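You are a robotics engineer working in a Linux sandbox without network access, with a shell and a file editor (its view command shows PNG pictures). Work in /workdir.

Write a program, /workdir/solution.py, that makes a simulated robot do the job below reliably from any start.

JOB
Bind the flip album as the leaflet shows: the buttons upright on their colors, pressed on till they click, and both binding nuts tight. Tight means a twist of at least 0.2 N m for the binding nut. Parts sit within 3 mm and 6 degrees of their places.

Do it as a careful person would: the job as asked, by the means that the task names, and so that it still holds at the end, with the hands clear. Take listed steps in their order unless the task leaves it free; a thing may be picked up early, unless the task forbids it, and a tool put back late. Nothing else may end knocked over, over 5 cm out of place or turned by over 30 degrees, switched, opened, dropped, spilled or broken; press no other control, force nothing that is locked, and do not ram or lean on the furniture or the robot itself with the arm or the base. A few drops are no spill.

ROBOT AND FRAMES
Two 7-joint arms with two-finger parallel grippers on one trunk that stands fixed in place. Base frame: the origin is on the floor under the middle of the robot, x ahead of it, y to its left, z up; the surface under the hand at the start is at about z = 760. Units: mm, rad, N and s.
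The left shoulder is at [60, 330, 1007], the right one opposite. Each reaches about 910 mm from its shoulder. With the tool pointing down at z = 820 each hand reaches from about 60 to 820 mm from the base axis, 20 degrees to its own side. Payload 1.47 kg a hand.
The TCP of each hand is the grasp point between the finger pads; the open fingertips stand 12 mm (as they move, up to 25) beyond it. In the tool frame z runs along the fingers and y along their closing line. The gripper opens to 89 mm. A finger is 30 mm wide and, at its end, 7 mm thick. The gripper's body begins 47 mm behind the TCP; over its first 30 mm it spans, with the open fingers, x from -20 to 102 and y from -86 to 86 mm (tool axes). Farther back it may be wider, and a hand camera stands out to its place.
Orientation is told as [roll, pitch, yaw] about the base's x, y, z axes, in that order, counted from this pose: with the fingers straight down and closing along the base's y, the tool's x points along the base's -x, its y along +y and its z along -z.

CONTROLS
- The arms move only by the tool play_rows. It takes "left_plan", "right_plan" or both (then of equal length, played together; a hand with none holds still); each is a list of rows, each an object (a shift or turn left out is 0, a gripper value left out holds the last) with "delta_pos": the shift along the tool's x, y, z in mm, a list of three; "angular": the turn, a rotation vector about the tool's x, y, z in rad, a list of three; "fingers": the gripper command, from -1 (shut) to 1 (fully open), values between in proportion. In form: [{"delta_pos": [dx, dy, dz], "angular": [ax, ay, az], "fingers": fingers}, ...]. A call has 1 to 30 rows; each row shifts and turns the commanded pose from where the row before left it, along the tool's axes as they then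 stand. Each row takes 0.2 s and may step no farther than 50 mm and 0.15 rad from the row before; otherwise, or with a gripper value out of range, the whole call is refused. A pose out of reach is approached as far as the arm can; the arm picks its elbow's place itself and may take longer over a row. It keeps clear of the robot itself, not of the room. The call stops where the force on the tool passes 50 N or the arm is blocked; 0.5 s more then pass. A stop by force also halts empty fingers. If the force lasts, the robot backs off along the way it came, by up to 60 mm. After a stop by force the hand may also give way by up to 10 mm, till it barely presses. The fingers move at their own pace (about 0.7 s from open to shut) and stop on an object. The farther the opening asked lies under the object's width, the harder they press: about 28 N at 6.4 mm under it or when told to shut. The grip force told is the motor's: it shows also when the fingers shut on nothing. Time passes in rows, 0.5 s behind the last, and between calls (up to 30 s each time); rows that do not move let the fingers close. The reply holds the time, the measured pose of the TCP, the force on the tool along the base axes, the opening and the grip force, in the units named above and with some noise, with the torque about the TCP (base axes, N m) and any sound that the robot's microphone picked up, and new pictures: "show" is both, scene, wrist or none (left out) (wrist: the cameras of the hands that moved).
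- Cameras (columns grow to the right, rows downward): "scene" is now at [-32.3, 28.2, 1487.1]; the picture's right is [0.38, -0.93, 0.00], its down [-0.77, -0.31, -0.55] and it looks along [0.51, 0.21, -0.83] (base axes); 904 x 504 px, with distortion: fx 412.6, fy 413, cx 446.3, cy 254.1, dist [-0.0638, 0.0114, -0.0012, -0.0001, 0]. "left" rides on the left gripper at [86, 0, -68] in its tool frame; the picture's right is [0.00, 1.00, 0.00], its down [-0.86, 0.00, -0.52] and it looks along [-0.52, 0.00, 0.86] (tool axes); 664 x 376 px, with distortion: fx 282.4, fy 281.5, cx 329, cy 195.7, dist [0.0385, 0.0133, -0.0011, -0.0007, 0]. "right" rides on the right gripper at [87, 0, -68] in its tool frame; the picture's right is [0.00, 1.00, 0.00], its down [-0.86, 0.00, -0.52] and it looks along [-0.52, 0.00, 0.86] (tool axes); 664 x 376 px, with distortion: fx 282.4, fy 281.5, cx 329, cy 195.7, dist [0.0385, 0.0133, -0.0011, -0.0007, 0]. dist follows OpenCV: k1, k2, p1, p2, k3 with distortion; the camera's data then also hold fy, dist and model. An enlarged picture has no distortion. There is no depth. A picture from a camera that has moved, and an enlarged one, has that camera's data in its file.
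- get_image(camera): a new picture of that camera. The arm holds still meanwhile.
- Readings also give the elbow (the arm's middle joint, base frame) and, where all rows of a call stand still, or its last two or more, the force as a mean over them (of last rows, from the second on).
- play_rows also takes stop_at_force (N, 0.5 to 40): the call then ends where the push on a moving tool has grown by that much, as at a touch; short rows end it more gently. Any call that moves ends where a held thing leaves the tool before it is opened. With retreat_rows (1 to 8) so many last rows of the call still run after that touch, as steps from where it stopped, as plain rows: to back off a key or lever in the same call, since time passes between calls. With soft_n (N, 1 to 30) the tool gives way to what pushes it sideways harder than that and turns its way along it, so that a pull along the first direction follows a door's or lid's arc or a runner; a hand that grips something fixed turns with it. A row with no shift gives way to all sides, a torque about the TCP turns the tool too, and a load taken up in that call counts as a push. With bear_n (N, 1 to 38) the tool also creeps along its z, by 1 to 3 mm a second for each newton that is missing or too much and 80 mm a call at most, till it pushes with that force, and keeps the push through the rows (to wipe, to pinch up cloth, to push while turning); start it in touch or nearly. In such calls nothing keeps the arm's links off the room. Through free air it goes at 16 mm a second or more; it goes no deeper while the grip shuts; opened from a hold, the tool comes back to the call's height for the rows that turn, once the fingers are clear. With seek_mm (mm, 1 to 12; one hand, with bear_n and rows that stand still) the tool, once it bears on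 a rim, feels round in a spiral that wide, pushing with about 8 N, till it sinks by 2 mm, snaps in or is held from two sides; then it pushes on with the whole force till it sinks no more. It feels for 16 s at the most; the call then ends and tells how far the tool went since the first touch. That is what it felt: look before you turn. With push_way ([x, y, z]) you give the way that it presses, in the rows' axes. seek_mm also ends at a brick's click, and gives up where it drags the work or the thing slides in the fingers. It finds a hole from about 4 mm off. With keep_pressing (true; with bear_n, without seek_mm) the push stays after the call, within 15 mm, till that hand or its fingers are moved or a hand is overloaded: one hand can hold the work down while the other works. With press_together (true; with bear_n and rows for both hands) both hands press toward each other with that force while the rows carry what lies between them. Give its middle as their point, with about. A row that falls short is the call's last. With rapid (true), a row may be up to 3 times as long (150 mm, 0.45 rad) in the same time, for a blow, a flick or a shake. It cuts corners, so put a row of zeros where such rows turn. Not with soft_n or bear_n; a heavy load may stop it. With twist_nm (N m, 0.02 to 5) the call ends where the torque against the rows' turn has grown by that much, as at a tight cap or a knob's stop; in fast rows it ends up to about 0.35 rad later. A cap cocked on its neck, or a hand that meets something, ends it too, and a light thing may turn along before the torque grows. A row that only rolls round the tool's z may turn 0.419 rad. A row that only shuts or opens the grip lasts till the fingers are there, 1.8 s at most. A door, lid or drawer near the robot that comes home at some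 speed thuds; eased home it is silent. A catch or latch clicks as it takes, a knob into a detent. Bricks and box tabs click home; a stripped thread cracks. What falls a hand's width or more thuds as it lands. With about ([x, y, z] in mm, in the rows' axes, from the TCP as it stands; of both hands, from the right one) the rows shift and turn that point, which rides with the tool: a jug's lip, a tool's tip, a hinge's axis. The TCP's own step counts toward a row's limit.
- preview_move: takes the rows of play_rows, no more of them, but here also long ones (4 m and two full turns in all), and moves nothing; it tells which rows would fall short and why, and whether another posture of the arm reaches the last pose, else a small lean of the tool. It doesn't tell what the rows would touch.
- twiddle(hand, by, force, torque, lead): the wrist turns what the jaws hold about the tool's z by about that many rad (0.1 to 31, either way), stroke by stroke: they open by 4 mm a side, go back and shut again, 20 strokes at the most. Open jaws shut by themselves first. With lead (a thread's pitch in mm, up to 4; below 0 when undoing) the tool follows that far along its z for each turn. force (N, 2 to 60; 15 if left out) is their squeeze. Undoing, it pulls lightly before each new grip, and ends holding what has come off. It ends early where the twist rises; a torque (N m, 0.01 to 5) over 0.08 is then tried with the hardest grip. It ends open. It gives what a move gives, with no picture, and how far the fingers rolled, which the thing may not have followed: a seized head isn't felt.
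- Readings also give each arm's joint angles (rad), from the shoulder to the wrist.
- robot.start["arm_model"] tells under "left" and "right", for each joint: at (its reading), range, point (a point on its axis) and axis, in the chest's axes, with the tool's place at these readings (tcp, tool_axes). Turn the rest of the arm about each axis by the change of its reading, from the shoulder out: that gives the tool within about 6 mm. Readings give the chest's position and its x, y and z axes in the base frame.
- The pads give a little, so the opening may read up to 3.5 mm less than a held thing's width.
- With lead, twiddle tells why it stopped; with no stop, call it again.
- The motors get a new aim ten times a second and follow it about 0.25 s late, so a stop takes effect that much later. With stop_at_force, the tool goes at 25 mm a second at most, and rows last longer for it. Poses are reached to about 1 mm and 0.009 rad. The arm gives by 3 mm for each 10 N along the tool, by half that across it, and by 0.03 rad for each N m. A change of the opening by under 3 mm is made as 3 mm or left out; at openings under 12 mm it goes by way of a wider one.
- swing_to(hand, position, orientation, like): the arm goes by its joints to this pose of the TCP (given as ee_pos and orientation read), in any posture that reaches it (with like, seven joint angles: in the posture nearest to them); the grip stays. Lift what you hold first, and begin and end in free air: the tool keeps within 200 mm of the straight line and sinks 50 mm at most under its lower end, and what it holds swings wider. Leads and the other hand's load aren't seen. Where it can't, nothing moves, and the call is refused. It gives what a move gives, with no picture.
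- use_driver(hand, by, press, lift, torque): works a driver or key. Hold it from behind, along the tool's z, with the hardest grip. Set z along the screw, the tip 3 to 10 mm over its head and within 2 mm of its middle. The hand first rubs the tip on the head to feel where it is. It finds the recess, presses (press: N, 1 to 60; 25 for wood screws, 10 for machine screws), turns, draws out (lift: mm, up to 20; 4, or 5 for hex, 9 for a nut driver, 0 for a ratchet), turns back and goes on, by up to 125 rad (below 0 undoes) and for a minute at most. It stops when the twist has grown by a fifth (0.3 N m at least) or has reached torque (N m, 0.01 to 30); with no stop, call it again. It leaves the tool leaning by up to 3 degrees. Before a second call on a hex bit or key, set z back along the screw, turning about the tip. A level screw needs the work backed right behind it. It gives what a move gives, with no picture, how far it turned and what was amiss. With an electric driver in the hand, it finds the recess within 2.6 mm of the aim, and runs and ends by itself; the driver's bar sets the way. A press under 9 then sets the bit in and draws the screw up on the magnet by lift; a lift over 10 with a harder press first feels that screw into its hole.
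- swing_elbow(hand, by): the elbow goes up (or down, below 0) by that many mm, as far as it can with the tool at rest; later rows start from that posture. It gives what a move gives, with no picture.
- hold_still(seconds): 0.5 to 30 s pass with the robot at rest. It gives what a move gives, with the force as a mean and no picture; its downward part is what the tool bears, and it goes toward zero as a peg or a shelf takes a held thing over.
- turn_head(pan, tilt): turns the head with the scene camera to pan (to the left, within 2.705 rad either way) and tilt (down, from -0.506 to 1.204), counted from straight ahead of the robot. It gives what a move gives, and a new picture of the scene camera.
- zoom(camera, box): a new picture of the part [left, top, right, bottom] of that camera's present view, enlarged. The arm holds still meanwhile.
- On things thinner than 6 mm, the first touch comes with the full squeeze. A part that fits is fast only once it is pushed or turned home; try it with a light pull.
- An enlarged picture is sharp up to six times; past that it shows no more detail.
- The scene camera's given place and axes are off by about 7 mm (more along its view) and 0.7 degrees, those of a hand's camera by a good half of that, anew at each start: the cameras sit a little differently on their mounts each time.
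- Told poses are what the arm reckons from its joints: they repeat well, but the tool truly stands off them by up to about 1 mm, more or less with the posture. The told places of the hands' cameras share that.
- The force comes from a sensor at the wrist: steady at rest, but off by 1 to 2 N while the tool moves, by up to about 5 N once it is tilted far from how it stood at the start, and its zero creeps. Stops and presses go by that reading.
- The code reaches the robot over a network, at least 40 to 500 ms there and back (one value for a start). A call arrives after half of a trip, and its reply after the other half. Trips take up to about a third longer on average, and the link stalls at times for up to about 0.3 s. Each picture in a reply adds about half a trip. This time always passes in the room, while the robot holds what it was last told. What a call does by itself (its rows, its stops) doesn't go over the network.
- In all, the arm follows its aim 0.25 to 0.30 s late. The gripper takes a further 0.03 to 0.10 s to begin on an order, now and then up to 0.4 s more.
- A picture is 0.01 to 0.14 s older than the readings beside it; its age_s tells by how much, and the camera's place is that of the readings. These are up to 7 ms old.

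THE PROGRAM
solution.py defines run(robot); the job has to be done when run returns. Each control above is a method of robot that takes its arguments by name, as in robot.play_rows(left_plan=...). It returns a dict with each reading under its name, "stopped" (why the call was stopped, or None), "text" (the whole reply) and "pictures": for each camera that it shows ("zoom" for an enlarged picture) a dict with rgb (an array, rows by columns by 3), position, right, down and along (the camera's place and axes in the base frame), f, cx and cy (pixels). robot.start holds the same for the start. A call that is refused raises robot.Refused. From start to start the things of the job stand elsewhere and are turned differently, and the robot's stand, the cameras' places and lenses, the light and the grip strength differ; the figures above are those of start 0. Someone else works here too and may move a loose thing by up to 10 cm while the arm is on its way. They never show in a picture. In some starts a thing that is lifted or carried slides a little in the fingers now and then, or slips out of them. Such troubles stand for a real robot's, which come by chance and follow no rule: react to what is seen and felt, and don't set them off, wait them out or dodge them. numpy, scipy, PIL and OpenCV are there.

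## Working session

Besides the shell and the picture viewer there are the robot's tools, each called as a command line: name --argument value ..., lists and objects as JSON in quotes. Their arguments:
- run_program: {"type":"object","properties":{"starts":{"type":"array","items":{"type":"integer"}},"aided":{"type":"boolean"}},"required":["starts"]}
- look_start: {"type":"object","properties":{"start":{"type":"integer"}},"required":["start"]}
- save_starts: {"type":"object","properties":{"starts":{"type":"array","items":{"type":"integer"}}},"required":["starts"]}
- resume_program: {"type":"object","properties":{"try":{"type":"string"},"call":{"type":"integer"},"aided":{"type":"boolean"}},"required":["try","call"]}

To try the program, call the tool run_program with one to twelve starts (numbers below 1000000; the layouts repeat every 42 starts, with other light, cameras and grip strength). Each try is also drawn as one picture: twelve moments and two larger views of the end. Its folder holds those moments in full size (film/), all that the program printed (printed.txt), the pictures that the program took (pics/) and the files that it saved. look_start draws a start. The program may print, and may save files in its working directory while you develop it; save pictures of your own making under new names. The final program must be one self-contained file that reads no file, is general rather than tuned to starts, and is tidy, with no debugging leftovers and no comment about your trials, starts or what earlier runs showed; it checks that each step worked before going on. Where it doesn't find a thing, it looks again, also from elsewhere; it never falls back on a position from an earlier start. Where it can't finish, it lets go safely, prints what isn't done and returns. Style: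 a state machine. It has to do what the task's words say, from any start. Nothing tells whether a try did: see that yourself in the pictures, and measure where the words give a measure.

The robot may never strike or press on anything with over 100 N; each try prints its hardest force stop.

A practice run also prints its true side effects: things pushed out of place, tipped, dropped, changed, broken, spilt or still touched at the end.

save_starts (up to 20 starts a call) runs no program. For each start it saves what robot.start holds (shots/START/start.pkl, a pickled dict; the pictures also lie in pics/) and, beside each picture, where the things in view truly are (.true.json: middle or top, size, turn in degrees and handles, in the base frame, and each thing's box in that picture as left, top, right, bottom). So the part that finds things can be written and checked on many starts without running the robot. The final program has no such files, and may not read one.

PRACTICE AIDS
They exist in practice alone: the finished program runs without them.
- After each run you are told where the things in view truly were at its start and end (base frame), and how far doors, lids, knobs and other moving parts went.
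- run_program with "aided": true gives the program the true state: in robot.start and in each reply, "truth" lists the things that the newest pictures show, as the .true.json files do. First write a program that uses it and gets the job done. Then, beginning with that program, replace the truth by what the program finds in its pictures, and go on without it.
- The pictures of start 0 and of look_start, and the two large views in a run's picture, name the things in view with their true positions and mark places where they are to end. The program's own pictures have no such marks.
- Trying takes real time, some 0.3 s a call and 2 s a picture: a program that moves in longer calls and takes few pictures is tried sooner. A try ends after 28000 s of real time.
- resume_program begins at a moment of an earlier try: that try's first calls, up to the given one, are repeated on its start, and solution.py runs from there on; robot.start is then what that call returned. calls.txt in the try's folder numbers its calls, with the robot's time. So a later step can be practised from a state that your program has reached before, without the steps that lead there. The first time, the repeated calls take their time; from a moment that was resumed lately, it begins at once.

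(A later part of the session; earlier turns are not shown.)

```bash
cd /workdir; cat src/20_view* src/30_parts*
```

```text
# ---------------------------------------------------------------- pictures and edge fitting

def told_camera(picture):
    u, _, v = np.linalg.svd(np.array([picture['right'], picture['down'], picture['along']]).T)
    T = pose(picture['position'])
    T[:3, :3] = u @ v
    return T


class View:
    """A picture, free of distortion, and the pose of the camera that took it."""

    def __init__(self, picture, camera=None):
        self.camera = told_camera(picture) if camera is None else camera
        self.f = picture['f']
        self.centre = np.array([picture['cx'], picture['cy']])
        self.rgb = np.ascontiguousarray(picture['rgb'])
        if picture.get('dist') is not None:
            lens = np.array([[self.f, 0, picture['cx']], [0, self.f, picture['cy']], [0, 0, 1]])
            actual = lens.copy()
            actual[1, 1] = picture.get('fy', self.f)
            self.rgb = cv2.undistort(self.rgb, actual, np.array(picture['dist'], float), None, lens)
        self.size = np.array(self.rgb.shape[1::-1])
        self.tone = toned(self.rgb, 1.0)
        self.hidden = np.zeros(self.rgb.shape[:2], np.uint8)

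    def project(self, points):
        d = (np.asarray(points, float) - self.camera[:3, 3]) @ self.camera[:3, :3]
        return d[..., :2] / np.maximum(d[..., 2:], 1.0) * self.f + self.centre

    def shows(self, uv, border=3):
        inside = np.all((uv >= border) & (uv < self.size - 1 - border), axis=-1)
        u, v = np.moveaxis(np.clip(uv, 0, self.size - 1).astype(int), -1, 0)
        return inside & (self.hidden[v, u] == 0)

    def hide(self, points):
        hull = cv2.convexHull(np.clip(self.project(points), -1e4, 1e4).astype(np.int32))
        cv2.fillConvexPoly(self.hidden, hull, 1)

    def slid(self, T, z):
        """The pose that looks the same as T but lies at height z."""
        ray = T[:3, 3] - self.camera[:3, 3]
        return shifted(T, ray * (z - T[2, 3]) / ray[2])

    def mm_per_pixel(self, point):
        return (point - self.camera[:3, 3]) @ self.camera[:3, 2] / self.f

    def flattened(self, T, half, step):
        """The plane z = 0 of T as seen from above (rows along x, columns along y), and where it shows."""
        xs, ys = (np.arange(-round(h / step), round(h / step) + 1) * step for h in half)
        uv = self.project(moved(T, np.stack(np.broadcast_arrays(xs[:, None], ys[None], 0.0), -1)))
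        shrink = step / self.mm_per_pixel(T[:3, 3])
        source = cv2.GaussianBlur(self.rgb, (0, 0), 0.35 * shrink) if shrink > 1.5 else self.rgb
        flat = cv2.remap(source, uv.astype(np.float32), None, cv2.INTER_LINEAR, borderMode=cv2.BORDER_REPLICATE)
        return flat, self.shows(uv)

    def edges(self, points, tangents, reach):
        """For each model point: the image normal, the offset along it to the best edge, whether the
        point is in sight, and how clear that edge is (0 to 1)."""
        uv = self.project(points)
        along = self.project(points + 0.01 * tangents) - uv
        along /= np.linalg.norm(along, axis=1, keepdims=True) + 1e-12
        normal = along[:, ::-1] * (1, -1)
        steps = np.arange(-reach - 1.5, reach + 1.6, 0.5)
        line = uv[:, None] + steps[None, :, None] * normal[:, None]
        profile = np.mean([cv2.remap(self.tone, (line + k * along[:, None]).astype(np.float32), None,
                                     cv2.INTER_LINEAR, borderMode=cv2.BORDER_REPLICATE)
                           for k in (-3, -1.5, 0, 1.5, 3)], axis=0)
        slope = np.linalg.norm(profile[:, 2:] - profile[:, :-2], axis=2)
        steps, middle = steps[2:-2], slope[:, 1:-1]
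        peak = (middle >= slope[:, :-2]) & (middle >= slope[:, 2:]) & (middle > FAINTEST_EDGE)
        merit = peak * np.sqrt(middle) * np.exp(-(steps / reach) ** 2)
        i, j = np.arange(len(uv)), merit.argmax(1)
        a, b, c = slope[i, j], slope[i, j + 1], slope[i, j + 2]
        offset = steps[j] + np.clip(0.25 * (a - c) / np.minimum(a - 2 * b + c, -1e-6), -0.5, 0.5)
        shown = self.shows(uv)
        return normal, offset, shown, (shown & (merit[i, j] > 0)) * b * b / (b * b + FAIR_EDGE ** 2)


def toned(rgb, blur):
    """Brightness on a scale on which edges in shadow count nearly as much as lit ones."""
    return cv2.GaussianBlur(16 * np.sqrt(rgb.astype(np.float32) + 4), (0, 0), blur)


def refine(views, outline, T, spread, reaches):
    """Fits the pose T of an outline to the edges in the views.

    outline(view, eye) gives points and tangents in the thing's frame; spread tells how far T may be off
    (three shifts, three turns); reaches are the search widths in mm. Returns the pose and the share of
    the outline that lies on edges.
    """
    spread = np.array(spread, float)
    nudges = np.eye(6) * (0.05, 0.05, 0.05, 0.001, 0.001, 0.001)
    x = np.zeros(6)
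    for reach in (*reaches, reaches[-1]):
        now, columns = T @ pose(x[:3], x[3:]), []
        for view in views:
            points, tangents = outline(view, moved(np.linalg.inv(now), view.camera[:3, 3]))
            pixels = max(2.0, reach / view.mm_per_pixel(now[:3, 3]))
            normal, *found = view.edges(moved(now, points), tangents @ now[:3, :3].T, pixels)
            uv = view.project(moved(now, points))
            slopes = [((view.project(moved(T @ pose(*np.split(x + n, 2)), points)) - uv) * normal).sum(1) / n.max()
                      for n in nudges]
            columns.append((np.array(slopes).T, *found))
        J, gap, shown, clear = map(np.concatenate, zip(*columns))
        if clear.sum() < 8:
            return T, 0.0
        step, scale = np.zeros(6), max(0.5, pixels / 4)
        for _ in range(6):
            weight = clear / (scale ** 2 + (gap - J @ step) ** 2)
            step = np.linalg.solve(J.T @ (J * weight[:, None]) + np.diag(spread ** -2),
                                   J.T @ (gap * weight) - x / spread ** 2)
        x += step
    on_edge = np.abs(gap - J @ step) < max(1.0, 0.15 / views[0].mm_per_pixel(T[:3, 3]))
    return T @ pose(x[:3], x[3:]), clear[on_edge].sum() / shown.sum()


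def edge_field(flat, shown):
    """Edge directions (as the cosine and sine of the doubled angle), at about equal weight for all edges."""
    tone = toned(flat, 0.7)
    dx, dy = (cv2.Sobel(tone, cv2.CV_32F, *order, scale=1 / 8) for order in ((0, 1), (1, 0)))
    weight = cv2.erode(shown.astype(np.uint8), np.ones((5, 5))) / ((dx * dx + dy * dy).sum(2) + CLEAR_EDGE ** 2)
    return [cv2.GaussianBlur((c.sum(2) * weight).astype(np.float32), (0, 0), 0.7)
            for c in (dx * dx - dy * dy, 2 * dx * dy)]


def match(field, step, outline, yaws, eye):
    """How well an outline, as it looks from eye, fits at each cell of an edge field, and at which yaw best."""
    best, best_yaw = np.full(field[0].shape, -1, np.float32), np.zeros(field[0].shape, np.float32)
    for yaw in yaws:
        spun = level(0, 0, 0, yaw)
        points, tangents = (a @ spun[:3, :3].T for a in outline(eye @ spun[:3, :3]))
        flat, ahead = ((eye + (p - eye) * eye[2] / (eye[2] - p[:, 2:]))[:, :2]
                       for p in (points, points + 0.01 * tangents))
        angle = 2 * np.arctan2(*(ahead - flat).T[::-1]) + np.pi
        cells = np.round(flat / step).astype(int)
        half = np.abs(cells).max(0)
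        score = 0
        for channel, weights in zip(field, (np.cos(angle), np.sin(angle))):
            kernel = np.zeros(2 * half + 1, np.float32)
            np.add.at(kernel, tuple((cells + half).T), weights / len(points))
            score = score + cv2.filter2D(channel, -1, kernel, borderType=cv2.BORDER_CONSTANT)
        best_yaw[score > best] = yaw
        best = np.maximum(best, score)
    return best, best_yaw


def peaks(score, step, gap, count):
    """The highest places of a map, at least gap mm apart, as (score, x, y, cell) counted from its middle."""
    score, found = score.copy(), []
    for _ in range(count):
        cell = np.unravel_index(score.argmax(), score.shape)
        found.append((float(score[cell]), *((np.array(cell) - np.array(score.shape) // 2) * step), cell))
        cv2.circle(score, (int(cell[1]), int(cell[0])), int(gap / step), -9.0, -1)
    return found


def candidates(view, outline, guesses, within, yaws, step, count):
    """Searches round each guessed pose, in its plane, for so many matches. Returns their poses, best first."""
    finds = []
    for guess in guesses:
        eye = moved(np.linalg.inv(guess), view.camera[:3, 3])
        extent = np.max([np.abs(moved(level(0, 0, 0, yaw), outline(eye)[0])) for yaw in yaws], axis=(0, 1))
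        field = edge_field(*view.flattened(guess, extent[:2] + extent[2] + within + 2, step))
        score, yaw = match(field, step, outline, yaws, eye)
        near = tuple(slice(n // 2 - int(within / step), n // 2 + int(within / step) + 1) for n in score.shape)
        finds += [(value, guess @ level(x, y, 0, yaw[near][cell]))
                  for value, x, y, cell in peaks(score[near], step, 4 * step, count)]
    return [T for _, T in sorted(finds, key=lambda find: -find[0])]


def polished(view, outline, T, spread, step):
    """Fits a match that was found on a grid of that step. Returns pose and score."""
    return refine([view], lambda _, eye: outline(eye), T, spread, step * np.array([2.0, 1.4, 0.9, 0.7]))


def locate(view, outline, guesses, within, yaws, spread, step=0.6, tries=3):
    """The best fit (pose and score) round the guessed poses."""
    finds = candidates(view, outline, guesses, within, yaws, step, max(2, tries // len(guesses)))
    return max((polished(view, outline, T, spread, step) for T in finds[:tries]), key=lambda fit: fit[1])


# ---------------------------------------------------------------- the kinds of parts
# A part's frame lies in the middle of its top face, with x toward the posts once it is in the album.
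# Colours are shares of red and green (red, green and blue add up to 3) next to those of the board's wood,
# in dim and in bright light.

# A way to hold a part: the point between the pads, the tool's headings, the part's width there, how far
# the fingertips may go beyond that point, how far the tool may stand off it sideways, a penalty, and how
# far the tool may be pitched from straight down.
PITCHES = (0, *(sign * pitch for pitch in (0.08, 0.18, 0.3, 0.45, 0.6, 0.75) for sign in (1, -1)))
Hold = namedtuple('Hold', 'centre headings width depths offsets cost pitches', defaults=[PITCHES])
RIGHTING = np.array([0.5, 0.6])  # a part picked up with the tool pitched so far can be given a quarter turn
OVERTURNED = (np.pi / 2, -np.pi / 2, np.pi)
ACROSS = (np.pi / 2, -np.pi / 2)
ALL_ROUND, HALF_ROUND = np.radians(np.arange(0, 360, 15)), np.radians(np.arange(0, 180, 3))
FINE_SWINGS = np.linspace(-0.28, 0.28, 15)


class Kind:
    """Each kind gives its outline(eye) as it stands upright; one that may topple also its shape(eye) from any side."""
    round = False
    period = 2 * np.pi          # the turn after which it looks the same
    seat_turns = (0.0,)         # the turns at which it may go into the album
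    leans = ring(0.14, 4)       # how it may lie when it doesn't lie level
    topples = ()                # the tilts at which it lies when it is overturned
    spin = 0.45                 # how far it may turn as it falls
    swings = (0, -0.15, 0.15, -0.3, 0.3)  # how it may turn between the fingers
    seat_tilt = 0.2             # how far the tool may lean when it puts it in place
    seat_margin = 0             # the room that the fingers need there,
    seat_drop = MOST_DROP       # and how far over its place they may let go of it
    leeway = 2.2                # how far off its place's height it may show
    vagueness = (0.05, 4)       # how far a close view may have its tilt and its height off
    least_score = 0.68
    spread = (2, 2, 3, 0.12, 0.12, 0.1)  # how far a fit may shift and turn it
    riser = holes = np.zeros((0, 3))

    def middle(self, T):
        return moved(T, (0, 0, -self.depth / 2))

    def unlike(self, colour):
        return np.min([np.linalg.norm(colour - shade, axis=-1) for shade in self.shades], axis=0)

    def heights(self, seat):
        """How far over its seat it meets what it goes onto, and how far over it it comes to rest."""
        return POST_HEIGHT + self.depth - seat[2, 3], 0.0

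    def seated(self, miss):
        """Whether it counts as in its place when it shows at this pose, counted from there."""
        return np.hypot(*miss[:2, 3]) < 4 and abs(miss[2, 3]) < self.leeway and tilt_of(miss) < 0.1

    def yaws(self, within):
        """The turns to try when its yaw is known to within so much."""
        pitch = min(0.2, self.period / 3) if self.round else 0.035
        return np.arange(-min(within, self.period / 2), min(within, self.period / 2), pitch) + pitch / 2


class Sheet(Kind):
    """A page or the front cover."""
    spread, swings = (2, 2, 3, 0.05, 0.05, 0.03), FINE_SWINGS
    holes = lattice([POST_X], [-POST_Y, POST_Y], [0])

    def __init__(self, name, shades, depth, marks, reliefs, holds=()):
        self.name, self.shades, self.depth = name, shades, depth
        self.edges = joined(box(0, 0, 0, 29, 60), *(arc(*hole, 3.42) for hole in self.holes), marks)
        self.body = np.vstack([block(0, 0, 29, 60, 0, -depth), *reliefs])
        self.riser = block(0, 0, 14, 45, -depth)
        self.holds = [Hold((0, 0, -depth), ACROSS, 58, (3.5, 2), (0, -15, 15, -28, 28), 0),
                      Hold((0, 0, -depth), ACROSS, 58, (-0.3,), (0, -15, 15, -28, 28), MAKESHIFT), *holds]

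    def outline(self, eye):
        return self.edges


def page(name, *shades):
    return Sheet(name, shades, 1.8, joined(box(-9, -28, 0, 16, 26), box(-9, -28, 6, 10.6, 20.6, 1.0)),
                 [block(-9, -28, 12, 22, 6), cylinder(-9.5, 27, 17, 6), block(-11, 27, 12, 22, 6)],
                 [Hold((-9, -22, 3), ACROSS, 21.2, (2.5, 1.5), (0,), 1.5)])


class Spacer(Kind):
    name, depth, period, seat_turns = 'spacer', 6.0, np.pi, (0.0, np.pi)
    least_score, spread, swings, spin = 0.75, (2, 2, 3, 0.05, 0.008, 0.03), FINE_SWINGS, 1.0
    body, holes = block(0, 0, 7, 56, 0, -6), lattice([0], [-POST_Y, POST_Y], [0])
    riser = np.vstack([block(0, s * 30, 22, 4, -6) for s in (-1, 1)])
    holds = [Hold((0, 0, -3), ACROSS, 14, (2.6, 1.6), (0, -8, 8), 0),
             Hold((0, 0, -3), ACROSS, 14, (2.6, 1.6, 0.6), (0, -16, 16, -30, 30), MAKESHIFT)]

    def outline(self, eye):
        return joined(box(0, 0, 0, 7, 56, 1.0, 1.5, eye, 6.0), *(arc(*hole, 3.45, pitch=0.6) for hole in self.holes))


class Washer(Kind):
    name, round, radius, depth, seat_turns = 'washer', True, 8.5, 3.6, ALL_ROUND
    leans, seat_margin, vagueness, least_score = ring(0.3, 4), 4, (0.15, 5), 0.6
    shades = ((0.92, 0.97), (0.8, 0.93))
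    body = cylinder(0, 0, 8.5, 0, -3.6)
    riser = np.vstack([cylinder(0, 0, 5.5, -3.6), cylinder(0, 0, 2.5, 4)])
    holds = [Hold((0, 0, -2), ALL_ROUND, 17, (4, 3), (0, -8, 8), 0),
             Hold((0, 0, -2), ALL_ROUND, 17, (1.3,), (0, -8, 8), MAKESHIFT)]

    def yaws(self, within):
        return (0.0,)

    def outline(self, eye):
        return joined(drum(eye, 8.5, -0.74, -3.4), arc(0, 0, -0.74, 8.5, *facing(eye, 0, 0, 8.5)),
                      arc(0, 0, 0, 3.42, pitch=0.6))

    def underside(self, eye):
        """Its outline when it lies upside down, which doesn't change how it is held."""
        return joined(arc(0, 0, 0, 8.0, pitch=0.7), arc(0, 0, 0, 4.22, pitch=0.5))


class Button(Kind):
    round, radius, depth = True, 11.0, 10.0
    leans, topples = ring(0.5, 4), (np.pi / 2, np.pi)
    seat_tilt, seat_margin, seat_drop, least_score = 0.1, 2, -1, 0.7
    body = cylinder(0, 0, 11, 0, -10)
    holds = [Hold((0, 0, -5), ACROSS, 22, (3, 1.5, 0), (0, -8, 8), 0),
             Hold((0, 0, -5), ALL_ROUND, 22, (3, 1.5, 0), (0, -8, 8), 0.4),
             Hold((0, 0, -5), ALL_ROUND, 22, (1.5, 0), (-12, 12), MAKESHIFT),
             Hold((0, 0, -5), ALL_ROUND, 22, (-1.3,), (0, -8, 8), MAKESHIFT + 1),
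             Hold((0, 0, -5), ALL_ROUND, 22, (3, 1), (0, 4), 2, np.pi / 2 - RIGHTING),
             Hold((0, 0, -5), ALL_ROUND, 22, (1.5, 0.5), (-4, -8), 0, (np.pi - 0.37,)),
             Hold((0, 0, -5), ALL_ROUND, 22, (3, 1.5, 0), (0, -8, 8), MAKESHIFT, OVERTURNED)]
    rims = joined(*(arc(0, 0, z, radius) for z, radius in ((0, 10.2), (-0.8, 11), (-9.6, 11), (-10, 10.6))))

    def __init__(self, name, shades, peg_y, *icon):
        self.name, self.shades, self.peg_y = name, shades, peg_y
        self.icon = joined(*map(polygon, icon))

    def outline(self, eye):
        return joined(drum(eye, 11, -0.8, -9.6), self.icon)

    def shape(self, eye):
        silhouette = unhidden(joined(self.rims, flanks(eye, 0, 0, -0.8, -9.6, 11)), eye,
                              [(10.93, -0.8, -9.6), (10.15, 0, -10)], (1, -1))
        return joined(silhouette, arc(0, 0, -9.2, 2.7, pitch=0.5)) if eye[2] < -25 else silhouette

    def heights(self, seat):
        return PEG_HEIGHT, PEG_HEIGHT - 0.7


class Nut(Kind):
    name, round, radius, depth, period, seat_turns = 'nut', True, 12.4, 18.0, 2 * np.pi / NUT_TEETH, ALL_ROUND
    leans, topples = ring(0.25, 4), (0.98, np.pi / 2, np.pi)
    seat_tilt, seat_drop, leeway, least_score = 0.08, -1, 3.0, 0.66
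    shades = ((1.42, 1.2), (1.3, 1.18))
    body = np.vstack([cylinder(0, 0, 12.4, 0, -9), cylinder(0, 0, 6, -9, -18)])
    holds = [Hold((0, 0, -4.5), ALL_ROUND, 24.8, (4, 2), (0, -8, 8), 0),
             Hold((0, 0, -4.5), ALL_ROUND, 24.8, (3, 1), (0, 4), 2, np.pi / 2 - RIGHTING),
             Hold((0, 0, -14.5), ALL_ROUND, 12, (0,), (0,), 0, np.pi - RIGHTING),
             Hold((0, 0, -4.5), ALL_ROUND, 24.8, (3, 1.5), (0, -8, 8), MAKESHIFT, OVERTURNED),
             Hold((0, 0, -14.5), ALL_ROUND, 12, (3,), (0, -8, 8), MAKESHIFT, (np.pi,))]
    crown = joined(knurl(0, 11.57), knurl(-1, 12.58))
    rims = joined(crown, knurl(-8.2, 12.58), knurl(-9, 11.57),
                  *(arc(0, 0, z, radius, pitch=0.7) for z, radius in ((-9, 6), (-18, 6), (-18, 4.05))))

    def outline(self, eye):
        toward, half = facing(eye, 0, 0, 12.58)
        return joined(self.crown, knurl(-8.1, 12.58, toward, half - 0.1))

    def shape(self, eye):
        sides = flanks(eye, 0, 0, -1, -8.2, 12.5), flanks(eye, 0, 0, -9, -18, 6)
        return unhidden(joined(self.rims, *sides), eye, [(11.5, 0, -9), (5.9, -9, -18)])

    def heights(self, seat):
        entry, _ = super().heights(seat)
        return entry, entry - NUT_ENTRY


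BUTTONS = [
    Button('pumpkin button', ((1.6, 0.96), (1.4, 0.95), (1.2, 0.95)), 42,
           '-6.8,3.9 -6.8,1.6 -7.4,0 -6.8,-1.6 -6.8,-3.9 -5.4,-5.7 -3.7,-6.6 -1.9,-6.85 0.9,-6.4 2.3,-5.6 3.5,-4.1 '
           '3.6,-1.7 3.9,-1.1 7,-1.6 7.2,0 4,0.8 3.6,1.7 3.5,4.1 2.3,5.6 0.9,6.4 -1.9,6.85 -3.7,6.6 -5.4,5.7',
           '-0.95,-3.95 -0.95,-1.3 1.7,-2.65', '-0.95,3.95 -0.95,1.3 1.7,2.65'),
    Button('ghost button', ((0.85, 0.7), (0.95, 0.72)), 14,
           '-7.4,5.55 -7.4,-5.55 -1.5,-4.6 -0.2,-6.4 1.1,-6.9 1.7,-6.3 1.15,-4.2 4.4,-3.75 5.8,-3.1 7,-1.6 7.4,0 '
           '7,1.6 5.8,3.1 4.4,3.75 1.15,4.2 1.7,6.3 1.1,6.9 -0.2,6.4 -1.5,4.6'),
    Button('cat button', ((0.9, 1.36), (0.93, 1.27)), -14,
           '-7.4,-3.9 -6.5,-4.1 -5.9,-5.9 -2.7,-6.9 0.7,-5.5 0.5,-4 -2.8,-5 -4.9,-4.4 -5.4,-2.8 -3.6,-3.2 -1.8,-3.1 '
           '-0.3,-2.3 0.8,-1 2.4,-2.3 7.3,-2.2 5.6,0.4 5.6,3.2 7.3,5.8 2.4,5.9 0.9,4.6 -0.3,6 -2.4,6.8 -4.1,6.8 '
           '-6,6.1 -7.4,6.1'),
    Button('bat button', ((1.24, 1.22), (1.07, 1.17), (0.9, 1.1)), -42,
           '-0.25,-8.3 4.1,-4.6 1.3,-2.4 0.9,-1.2 4.2,-1 2.6,0 4.2,1 0.9,1.2 1.3,2.4 4.1,4.6 -0.25,8.3 -0.35,6.25 '
           '-3.1,5.15 -1.85,3.45 -4.1,2.15 -3.4,0.9 -4.5,0 -3.4,-0.9 -4.1,-2.15 -1.85,-3.45 -3.1,-5.15 -0.35,-6.25')]
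BACK_COVER = page('back cover', (1.16, 1.04))
SHEETS = [page('green page', (0.91, 1.37)), page('cream page', (0.9, 0.99)),
          page('purple page', (0.85, 0.68)), page('orange page', (1.63, 0.97), (1.4, 0.95)),
          Sheet('front cover', ((0.83, 0.91),), 2.6,
                joined(*(arc(PEG_X, button.peg_y, 0, FIELD_RADIUS, pitch=1.5) for button in BUTTONS)),
                [cylinder(PEG_X, button.peg_y, 2.5, PEG_HEIGHT) for button in BUTTONS],
                [Hold((PEG_X, 0, 2.2), ACROSS, 5, (1.7,), (0,), 2.5, (0,))])]
SPACER, WASHER, NUT = Spacer(), Washer(), Nut()

JIG = np.vstack([block(0, s * 65, 35, 4, 0.5) for s in (-1, 1)]
                + [block(r * 32, s * 58, 3, 11, 0.5) for r in (-1, 1) for s in (-1, 1)]
                + [cylinder(POST_X, s * POST_Y, 3, POST_HEIGHT) for s in (-1, 1)])


def board_outline(eye):
    return box(0, 0, 0, *BOARD_HALF, 5.0, 5.0, eye, BOARD_DEPTH)


def tip_outline(eye):
    """A post's tip: its flat top, the shoulder under its cone, and the thread down to its groove."""
    toward, half = facing(eye, 0, 0, 3)
    shoulder = np.arccos(max(-1.0, -0.6 * eye[2] / max(1.0, np.hypot(*eye[:2]))))
    return joined(arc(0, 0, 0, 2.0, pitch=0.25), arc(0, 0, -1.7, 3, toward, shoulder, 0.6),
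                  flanks(eye, 0, 0, -1.7, -THREAD_LENGTH, 2.95), arc(0, 0, -THREAD_LENGTH, 3, toward, half - 0.2, 0.5))


def field_outline(eye):
    """The rim of the coloured field round a peg."""
    return arc(0, 0, 0, FIELD_RADIUS)


Step = namedtuple('Step', 'kind seat')


def leaflet():
    """The steps of the job: each part and its place in the album's frame."""
    z = 0.0
    for sheet in SHEETS:
        yield Step(SPACER, level(POST_X, 0, z + SPACER.depth))
        z += SPACER.depth + sheet.depth
        yield Step(sheet, level(0, 0, z))
    for button in BUTTONS:
        yield Step(button, level(PEG_X, button.peg_y, z + button.depth))
    for kind in (WASHER, NUT):
        z += kind.depth
        for side in (1, -1):
            yield Step(kind, level(POST_X, side * POST_Y, z))


STEPS = list(leaflet())
```

```bash
cd /workdir; cat src/35_bench* src/40_survey*
```

```text
# ---------------------------------------------------------------- what is known of the workplace

class Part:
    def __init__(self, kind, T):
        self.kind, self.pose = kind, T
        self.seen_by = []       # the hands that have just measured it from near by,
        self.offset = np.zeros(3)  # and how far off this pose it then showed

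    @property
    def middle(self):
        return self.kind.middle(self.pose)

    @property
    def body(self):
        return moved(self.pose, self.kind.body)


class Relief:
    """The heights of everything round the board, on a grid of 1 mm."""
    HALF = np.array([300, 640])

    def __init__(self, board, wall, points):
        self.board, self.wall, self.frame = board, wall, np.linalg.inv(levelled(board, 0.0))
        x, y = np.ogrid[-self.HALF[0]:self.HALF[0] + 1, -self.HALF[1]:self.HALF[1] + 1]
        on_board = (np.abs(x) <= BOARD_HALF[0]) & (np.abs(y) <= BOARD_HALF[1])
        z = np.maximum(np.where(on_board, BOARD_Z, TABLE_Z), TABLE_Z + (x - wall) / WALL_SLOPE).astype(np.float32)
        np.maximum.at(z, self.cells(points), points[:, 2])
        self.maps = {0: z}

    def cells(self, points):
        cells = np.clip(np.rint(moved(self.frame, points)[..., :2]).astype(int) + self.HALF, 0, 2 * self.HALF)
        return cells[..., 0], cells[..., 1]

    def heights(self, points, margin=0):
        """The greatest height within margin (whole mm) of each point."""
        if margin not in self.maps:
            self.maps[margin] = cv2.dilate(self.maps[0], cv2.getStructuringElement(cv2.MORPH_ELLIPSE, (2 * margin + 1,) * 2))
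        return self.maps[margin][self.cells(points)]

    def room(self, points, margin=0):
        """How far these points may sink before one touches."""
        return (points[..., 2] - self.heights(points, margin)).min(-1)

    def overreach(self, points):
        """How far these points stand in the wall behind the board."""
        local = moved(self.frame, points)
        return max(0.0, (local[:, 0] - WALL_X - WALL_SLOPE * (local[:, 2] - TABLE_Z)).max())


class Bench:
    def __init__(self, board):
        self.board, self.album = board, levelled(board, ALBUM_Z)
        self.risers, self.loose = [], []
        self.clutter = []       # points on other things that are in the way of the step at hand
        self.wall = WALL_X      # is set back where the step at hand can't be done otherwise
        self.registered = False
        self.done = 0           # steps of the leaflet

    def move(self, by):
        """Moves the board with everything on it."""
        self.board, self.album = by @ self.board, by @ self.album
        for part in {*self.risers, *self.loose}:
            part.pose = by @ part.pose

    def seat(self, index=None):
        """A step's part in its place; by default that of the step at hand."""
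        kind, seat = STEPS[self.done if index is None else index]
        return Part(kind, self.album @ seat)

    def bound(self):
        return [Part(BACK_COVER, self.album), *(self.seat(index) for index in range(self.done))]

    def top_sheet(self):
        return [part for part in self.bound() if isinstance(part.kind, Sheet)][-1]

    def marks(self):
        """Where the album is measured for the step at hand: a button's field, or else the tips of the bare posts."""
        seat = self.seat()
        if seat.kind in BUTTONS:
            return [raised(seat.pose, -seat.kind.depth)]
        sides = (-1,) if self.bound()[-1].kind is NUT else (-1, 1)
        return [self.album @ level(POST_X, side * POST_Y, POST_HEIGHT) for side in sides]

    def wanted(self):
        return Counter(step.kind for step in STEPS[self.done:])

    def update(self, part, sighting):
        """Takes over a closer measurement of a loose part; the riser that it lies on goes with it."""
        T, z = sighting.part.pose, RISER_Z + part.kind.depth
        if part in self.risers and tilt_of(T) < 0.12 and abs(T[2, 3] - z) < 4:
            part.pose = sighting.view.slid(levelled(T), z)
        else:
            self.risers = [Part(riser.kind, riser.pose) if riser is part else riser for riser in self.risers]
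            part.pose = settled(sighting, self.relief(without=[part]), 0).pose
        offset = T[:3, 3] - part.pose[:3, 3]
        part.offset = offset * min(0.8, 1.5 / max(abs(offset[2]), 0.1))

    def relief(self, without=(), plus=()):
        parts = [part for part in (*self.bound(), *self.loose, *plus) if part not in without]
        risers = [moved(part.pose, part.kind.riser) for part in self.risers]
        return Relief(self.board, self.wall,
                      np.vstack([moved(self.album, JIG), *(part.body for part in parts), *risers, *self.clutter]))


# ---------------------------------------------------------------- finding the board and the parts

Sighting = namedtuple('Sighting', 'score part view')
Hint = namedtuple('Hint', 'value kind pose chart')
BOARD_SPREAD = (10, 10, 10, 0.012, 0.012, 0.02)


def find_board(view):
    """The board's pose in a wide picture, or None."""
    middle = view.slid(view.camera @ level(0, 0, 1), BOARD_Z)
    T, score = locate(view, board_outline, [level(*middle[:3, 3])], 400, np.radians(np.arange(-20, 21)),
                      BOARD_SPREAD, step=5.0)
    return T if score > 0.75 else None


def fit_board(views, board):
    """Fits the board's rim against the dark table."""
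    tones = [view.tone for view in views]
    for view in views:
        view.tone = toned(np.minimum(view.rgb, 0.25 * np.percentile(view.rgb, 85, axis=(0, 1))), 1.0)
    board, _ = refine(views, lambda _, eye: board_outline(eye), board, BOARD_SPREAD, (25, 20, 14, 10, 6, 4, 2))
    for view, tone in zip(views, tones):
        view.tone = tone
    return refine(views, lambda _, eye: board_outline(eye), board, BOARD_SPREAD, (1.5, 1.0))[0]


def sighted(view, part, score):
    """A fit counts for less if little of the part is in sight."""
    return Sighting(score * min(1.0, view.shows(view.project(part.body[::7])).mean() / 0.7), part, view)


def measure(view, part, within, yaws, guesses=None):
    """Fits a part within so many mm of its pose and near one of these turns, and also from the other guessed
    poses. By default those are the leans at which it may lie, tried only if it doesn't fit well."""
    kind, T = part.kind, part.pose
    step = max(0.5 if kind.round else 0.8, 1.3 * view.mm_per_pixel(T[:3, 3]))
    fit = locate(view, kind.outline, [T], within, yaws, kind.spread, step)
    if not kind.round and tilt_of(T) < 0.02:
        flat = locate(view, kind.outline, [T], within, yaws, (2, 2, 0.4, 0.003, 0.003, 0.03), step)
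        flat = refine([view], lambda _, eye: kind.outline(eye), flat[0], kind.spread, (0.5 * step,))
        fit = flat if flat[1] > fit[1] - 0.02 else fit
    if guesses is None and fit[1] < kind.least_score + 0.1:
        guesses = [pose(part.middle, lean + own) @ level(0, 0, kind.depth / 2, yaw_of(T))
                   for lean, own in product(ring(0, 1) + kind.leans, ring(0, 1) + [lean_of(T)] * int(tilt_of(T) > 0.1))]
    if guesses:
        other = locate(view, kind.outline, guesses, within, yaws, kind.spread, step, tries=6)
        fit = other if other[1] > fit[1] + 0.03 else fit
    if kind is WASHER:
        other = locate(view, kind.underside, [T, *(guesses or ())], within, yaws, kind.spread, step, tries=6)
        fit = other if other[1] > fit[1] + 0.03 else fit
    return sighted(view, Part(kind, fit[0]), fit[1])


def measure_overturned(view, part, within):
    """Fits a nut or a button that lies on its side or upside down, within so many mm of this part's place."""
    kind, ground, fits = part.kind, part.body[:, 2].min(), []
    for tilt, yaws in product(kind.topples, np.split(span(0.1, 2 * np.pi - 0.1, 0.2), 4)):
        lying = pose(turn=(0, tilt, 0)) @ level(0, 0, kind.depth / 2)

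        def outline(eye):
            points, tangents = kind.shape(moved(np.linalg.inv(lying), eye))
            return moved(lying, points), tangents @ lying[:3, :3].T

        guess = view.slid(level(*part.middle), ground - moved(lying, kind.body)[:, 2].min())
        T, score = locate(view, outline, [guess], within, yaws, (2, 2, 2, 0.03, 0.03, 0.1),
                          max(0.5, 1.3 * view.mm_per_pixel(part.middle)), tries=2)
        rests = abs(T[2, 3] - guess[2, 3]) < 8 and tilt_of(T) < 0.3
        fits.append(sighted(view, Part(kind, T @ lying), score * rests))
    return max(fits, key=lambda fit: evidence(fit, kind.shape))


def evidence(sighting, outline):
    """How much speaks for a fit: the points of its outline that lie on edges, less those that don't."""
    eye = moved(np.linalg.inv(sighting.part.pose), sighting.view.camera[:3, 3])
    return (2 * sighting.score - 1) * len(outline(eye)[0])


def measure_loose(view, part, within):
    """Fits a loose part within so many mm of its place; a round one may have any turn, or be overturned."""
    kind = part.kind
    if tilt_of(part.pose) > MOST_TOOL_TILT:
        part = Part(kind, raised(view.slid(level(*part.middle), part.body[:, 2].min() + kind.depth / 2), kind.depth / 2))
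    upright = measure(view, part, within, kind.yaws(np.pi if kind.round else 0.12))
    if not kind.topples:
        return upright
    overturned = measure_overturned(view, part, within + 6)
    return overturned if evidence(overturned, kind.shape) > evidence(upright, kind.outline) else upright


def find_fallen(view, part, known):
    """The likeliest fit, if any, of a sheet or a spacer that has fallen from about this pose. It may lean steeply,
    or lie high up on the album."""
    kind, below = part.kind, levelled(part.pose, BOARD_Z + 20)
    planes = [pose(view.slid(below, BOARD_Z + z)[:3, 3], lean) @ level(0, 0, 0, yaw_of(below))
              for slope, count in ((0, 1), (0.2, 6), (0.4, 12), (0.6, 12)) for lean in ring(slope, count)
              for z in np.arange(4 - 80 * slope, 66 + 50 * slope, 15)]
    fits = []
    for T in candidates(view, kind.outline, planes, 80, span(-kind.spin, kind.spin, 0.07), 2.5, 2):
        if len(fits) < 16 and T[2, 3] > TABLE_Z - 10 and not any(same_place(Part(kind, T), other) for other in known):
            T, _ = polished(view, kind.outline, T, (6, 6, 12, 0.15, 0.15, 0.06), 2.5)
            T, score = polished(view, kind.outline, T, kind.spread, 0.8)
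            new = T[2, 3] > TABLE_Z - 5 and not any(same_place(Part(kind, T), other) for other in known)
            fits.append(sighted(view, Part(kind, T), score * new))
    return sorted((fit for fit in fits if fit.score >= kind.least_score - 0.08), key=lambda fit: -fit.score)[:1]


def measure_load(hand):
    """The pose of the part in a hand, which may have slid or turned between the fingers; None if it doesn't show."""
    part, tool = hand.carried, hand.pose
    kind, pads = part.kind, moved(tool, (0, 0, fingertip(hand.opening) - 3))
    slips = [pose(pads + sink * tool[:3, 2], angle * tool[:3, 1]) @ pose(-pads) @ part.pose
             for sink, angle in product((-1.5, 0, 1.5, 3, 4.5), kind.swings)]
    score, seen, _ = measure(hand.view(part.body, 8), part, 7, kind.yaws(np.pi if kind.round else 0.05), slips)
    T = seen.pose
    if len(kind.holes):
        views = [hand.view(moved(T, [hole]), 8) for hole in kind.holes]
        T, score = refine(views, lambda _, eye: kind.outline(eye), T, (1, 1, 1, 0.01, 0.004, 0.01), (1.2, 0.8, 0.5, 0.3))
    return T if score >= kind.least_score - 0.15 else None


def find_mark(hand, outline, T, within, depth=0.01):
    """Where a mark of the album shows in a close picture: within so many mm of T, and about depth off its plane."""
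    view = hand.view(moved(T, outline(np.zeros(3))[0]), within)
    found, score = locate(view, outline, [T], within, (0.0,), (2, 2, depth, 0.001, 0.001, 0.001), step=0.3, tries=6)
    if score < 0.6:
        raise Setback('the album does not show clearly')
    return found[:3, 3]


def find_album(hand, bench, within):
    """The album's pose, from its marks."""
    album, marks = bench.album, bench.marks()
    if bench.seat().kind in BUTTONS:
        found = [find_mark(hand, field_outline, marks[0], min(within, 10), 0.5)]
    else:
        found = [find_mark(hand, tip_outline, mark, within) for mark in marks]
    places = moved(np.linalg.inv(album), [mark[:3, 3] for mark in marks])
    if len(found) == 2:
        eye, across = (hand.pose @ hand.mount)[:3, 3], found[1] - found[0]
        found = eye + (found - eye) * 2 * POST_Y / np.linalg.norm(across)
        album = level(0, 0, 0, np.arctan2(-across[0], across[1]))
    album = shifted(album, (found - moved(album, places)).mean(0))
    if abs(album[2, 3] - ALBUM_Z) > 4:
        raise Setback('the album does not sit in its jig')
    return album


def find_clutter(view, bench, part):
    """Points on what lies round a part on the dark table, beside or behind the board."""
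    frame, half, eye = level(*part.pose[:2, 3], CLUTTER_Z), 45, view.camera[:3, 3]
    flat, shown = view.flattened(frame, (half, half), 1.0)
    places = moved(frame, np.dstack([*np.indices(shown.shape) - half, np.zeros(shown.shape)]))
    rays = places[:, :, None] + (eye - places)[:, :, None] * span(-10, 20, 2)[:, None] / (eye[2] - CLUTTER_Z)
    bare = shown & (bench.relief().room(rays, 2) > 0) & (moved(np.linalg.inv(bench.board), places)[..., 0] > -BOARD_HALF[0])
    lit = bare & (flat.mean(2) > 0.27 * np.percentile(view.rgb.mean(2), 92))
    return places[cv2.morphologyEx(lit.astype(np.uint8), cv2.MORPH_OPEN, np.ones((3, 3))) > 0]


def settled(sighting, relief, slack):
    """The part slid along the line of sight till it rests on something, if that is within the view's vagueness
    and so many mm more."""
    _, part, view = sighting
    tilt, height = part.kind.vagueness
    T = levelled(part.pose) if tilt_of(part.pose) < tilt else part.pose
    shifts = sorted(span(-height - slack, height + slack, 0.25), key=abs)
    body = part.kind.body[::7] * (0.9, 0.9, 1)
    for U in (view.slid(T, T[2, 3] + shift) for shift in shifts):
        if abs(relief.room(moved(U, body))) <= 0.15:
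            return Part(part.kind, U)
    return Part(part.kind, T)


class Chart:
    """What one view shows of a stretch of the workplace, seen from above in the plane of the parts' tops."""
    STEP = 1.25

    def __init__(self, view, relief, middle, half):
        self.view, self.relief = view, relief
        self.frame = relief.board @ level(*middle)
        self.eye = moved(np.linalg.inv(self.frame), view.camera[:3, 3])
        flat, self.shown = view.flattened(self.frame, half, self.STEP)
        self.field = edge_field(flat, self.shown)
        bare, shown = view.flattened(relief.board, np.array(BOARD_HALF) - 5, 4.0)
        self.wood = np.median(bare[shown] if shown.any() else flat.reshape(-1, 3), axis=0) + 4
        self.colour, self.light = self.coloured(flat)
        cells = np.moveaxis(np.indices(self.shown.shape), 0, -1) - np.array(self.shown.shape) // 2
        self.places = moved(self.frame, np.dstack([cells * self.STEP, np.zeros(self.shown.shape)]))
        self.open = self.shown & (middle[0] + cells[..., 0] * self.STEP < relief.wall)

    def coloured(self, rgb):
        share = (rgb + 4.0) / self.wood
        return share[..., :2] / share.mean(-1, keepdims=True), share.mean(-1)

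    @staticmethod
    def alike(kind, colour, light):
        return np.exp(-(kind.unlike(colour) / 0.13) ** 2) * (light > 0.12)

    def cover(self, part):
        """Leaves what this part hides out of the search for colours."""
        hull = cv2.convexHull(self.view.project(part.body[::7]).astype(np.int32))
        mask = cv2.fillConvexPoly(np.zeros_like(self.view.hidden), hull, 1)
        self.open &= cv2.remap(mask, self.view.project(self.places).astype(np.float32), None, cv2.INTER_NEAREST) == 0

    def matches(self, outline, yaws, count, gap, bonus=0.0):
        score, yaw = match(self.field, self.STEP, outline, yaws, self.eye)
        return [(value, self.frame @ level(x, y, 0, yaw[cell]))
                for value, x, y, cell in peaks((score + bonus) * self.open, self.STEP, gap, count) if value > 0.25]

    def sheet_hints(self):
        for value, T in self.matches(lambda _: box(0, 0, 0, 29, 60), HALF_ROUND, 5, 40):
            bands = [self.view.flattened(T @ level(s * POST_X, 0, 0), (6, 30), 2.0)[0] for s in (-1, 1)]
            colours = [self.coloured(np.median(band, axis=(0, 1)))[0] for band in bands]
            for kind in {min([BACK_COVER, *SHEETS], key=lambda kind: kind.unlike(colour)) for colour in colours}:
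                yield Hint(value - min(map(kind.unlike, colours)), kind, T, self)

    def hints(self, kind):
        if kind is SPACER:
            for value, T in self.matches(SPACER.outline, HALF_ROUND, 8, 12):
                strip = self.view.flattened(T, (3, 50), 2.0)[0]
                if self.coloured(np.percentile(strip, 75, axis=(0, 1)))[1] < 0.6:
                    yield Hint(value, kind, T, self)
            return
        alike = self.alike(kind, self.colour, self.light) * self.open
        disc = cv2.getStructuringElement(cv2.MORPH_ELLIPSE, (2 * round(kind.radius / self.STEP) + 1,) * 2)
        share = cv2.filter2D(alike.astype(np.float32), -1, disc / disc.sum())
        rim = lambda eye: drum(eye, kind.radius, 0, -min(kind.depth, 9))
        for value, T in self.matches(rim, (0.0,), 4, 22, 0.6 * share):
            if value > 0.6:
                yield Hint(value, kind, T, self)

    def fitted(self, kind, T):
        """Fits a part whose top shows at T; it is taken to lie on what the line of sight meets first."""
        for z in np.arange(ALBUM_Z + POST_HEIGHT, TABLE_Z, -1.0):
            top = self.view.slid(T, z + kind.depth)
            if np.median(self.relief.heights(moved(top, ring(4, 6)))) >= z:
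                break
        if kind.round:
            upright = measure(self.view, Part(kind, top), 7, kind.yaws(np.pi))
            return self.overturned(Part(kind, top)) if kind.topples and upright.score < kind.least_score else upright
        flips = np.arange(0, kind.period, np.pi)
        return measure(self.view, Part(kind, top), 4, np.add.outer(flips, kind.yaws(0.05)).ravel())

    def overturned(self, part):
        """Fits an overturned part. From afar much else looks like that, so its colour has to agree, and it is never sure."""
        score, part, view = measure_overturned(self.view, part, 13)
        uv = np.clip(view.project(part.body[::5]), 0, view.size - 1).astype(int)
        alike = self.alike(part.kind, *self.coloured(view.rgb[uv[:, 1], uv[:, 0]])).mean() > 0.4
        return Sighting(min(score, part.kind.least_score) * alike, part, view)


def same_place(a, b):
    """Whether two parts lie so that they can only be one and the same thing."""
    aligned = a.kind.round or np.abs(np.diag(a.pose.T @ b.pose)[:3]).min() > 0.95
    return (aligned and a.kind.round == b.kind.round and isinstance(a.kind, Sheet) == isinstance(b.kind, Sheet)
            and np.linalg.norm(a.middle[:2] - b.middle[:2]) < (14 if a.kind.round else 10)
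            and abs(a.middle[2] - b.middle[2]) < 20)


def confirmed(hints, wanted, known):
    """Follows up the hints, best first, till the wanted parts are found for sure. Known parts are passed by."""
    fits, kept = [], []
    for hint in sorted(hints, key=lambda hint: -hint.value):
        kind = hint.kind
        sure = [s for s in kept if s.part.kind is kind and s.score >= kind.least_score + 0.1]
        tried = [other for other, _ in fits if other.kind is kind]
        if len(sure) >= wanted[kind] or len(tried) >= wanted[kind] + 5 or any(apart(hint.pose, o.pose) < 8 for o in tried):
            continue
        fits.append((hint, hint.chart.fitted(kind, hint.pose)))
        kept = []
        for _, sighting in sorted(fits, key=lambda fit: fit[0].kind.least_score - fit[1].score - 0.4 * fit[0].value):
            part, others = sighting.part, [s.part for s in kept]
            if (sighting.score >= part.kind.least_score and sum(o.kind is part.kind for o in others) < wanted[part.kind]
                    and not any(same_place(part, other) for other in others + known)):
                kept.append(sighting)
    return kept


def sightings(charts, wanted, known):
    """The wanted parts (so many of each kind) that the charts show, apart from the known ones."""
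    hints = [hint for chart in charts if set(wanted) & set(SHEETS) for hint in chart.sheet_hints()]
    hints += [hint for chart in charts if SPACER in wanted for hint in chart.hints(SPACER)]
    found = confirmed(hints, wanted, known)
    parts = known + [sighting.part for sighting in found]
    covers = [part.pose for part in parts if part.kind is SHEETS[-1]]  # a part that lies on one is to be found
    for chart, part in product(charts, parts):
        if not any(apart(part.pose, cover) < 25 and part.pose[2, 3] <= cover[2, 3] for cover in covers):
            chart.cover(part)
    return found + confirmed([hint for chart, kind in product(charts, wanted) if kind.round
                              for hint in chart.hints(kind)], wanted, known)
```

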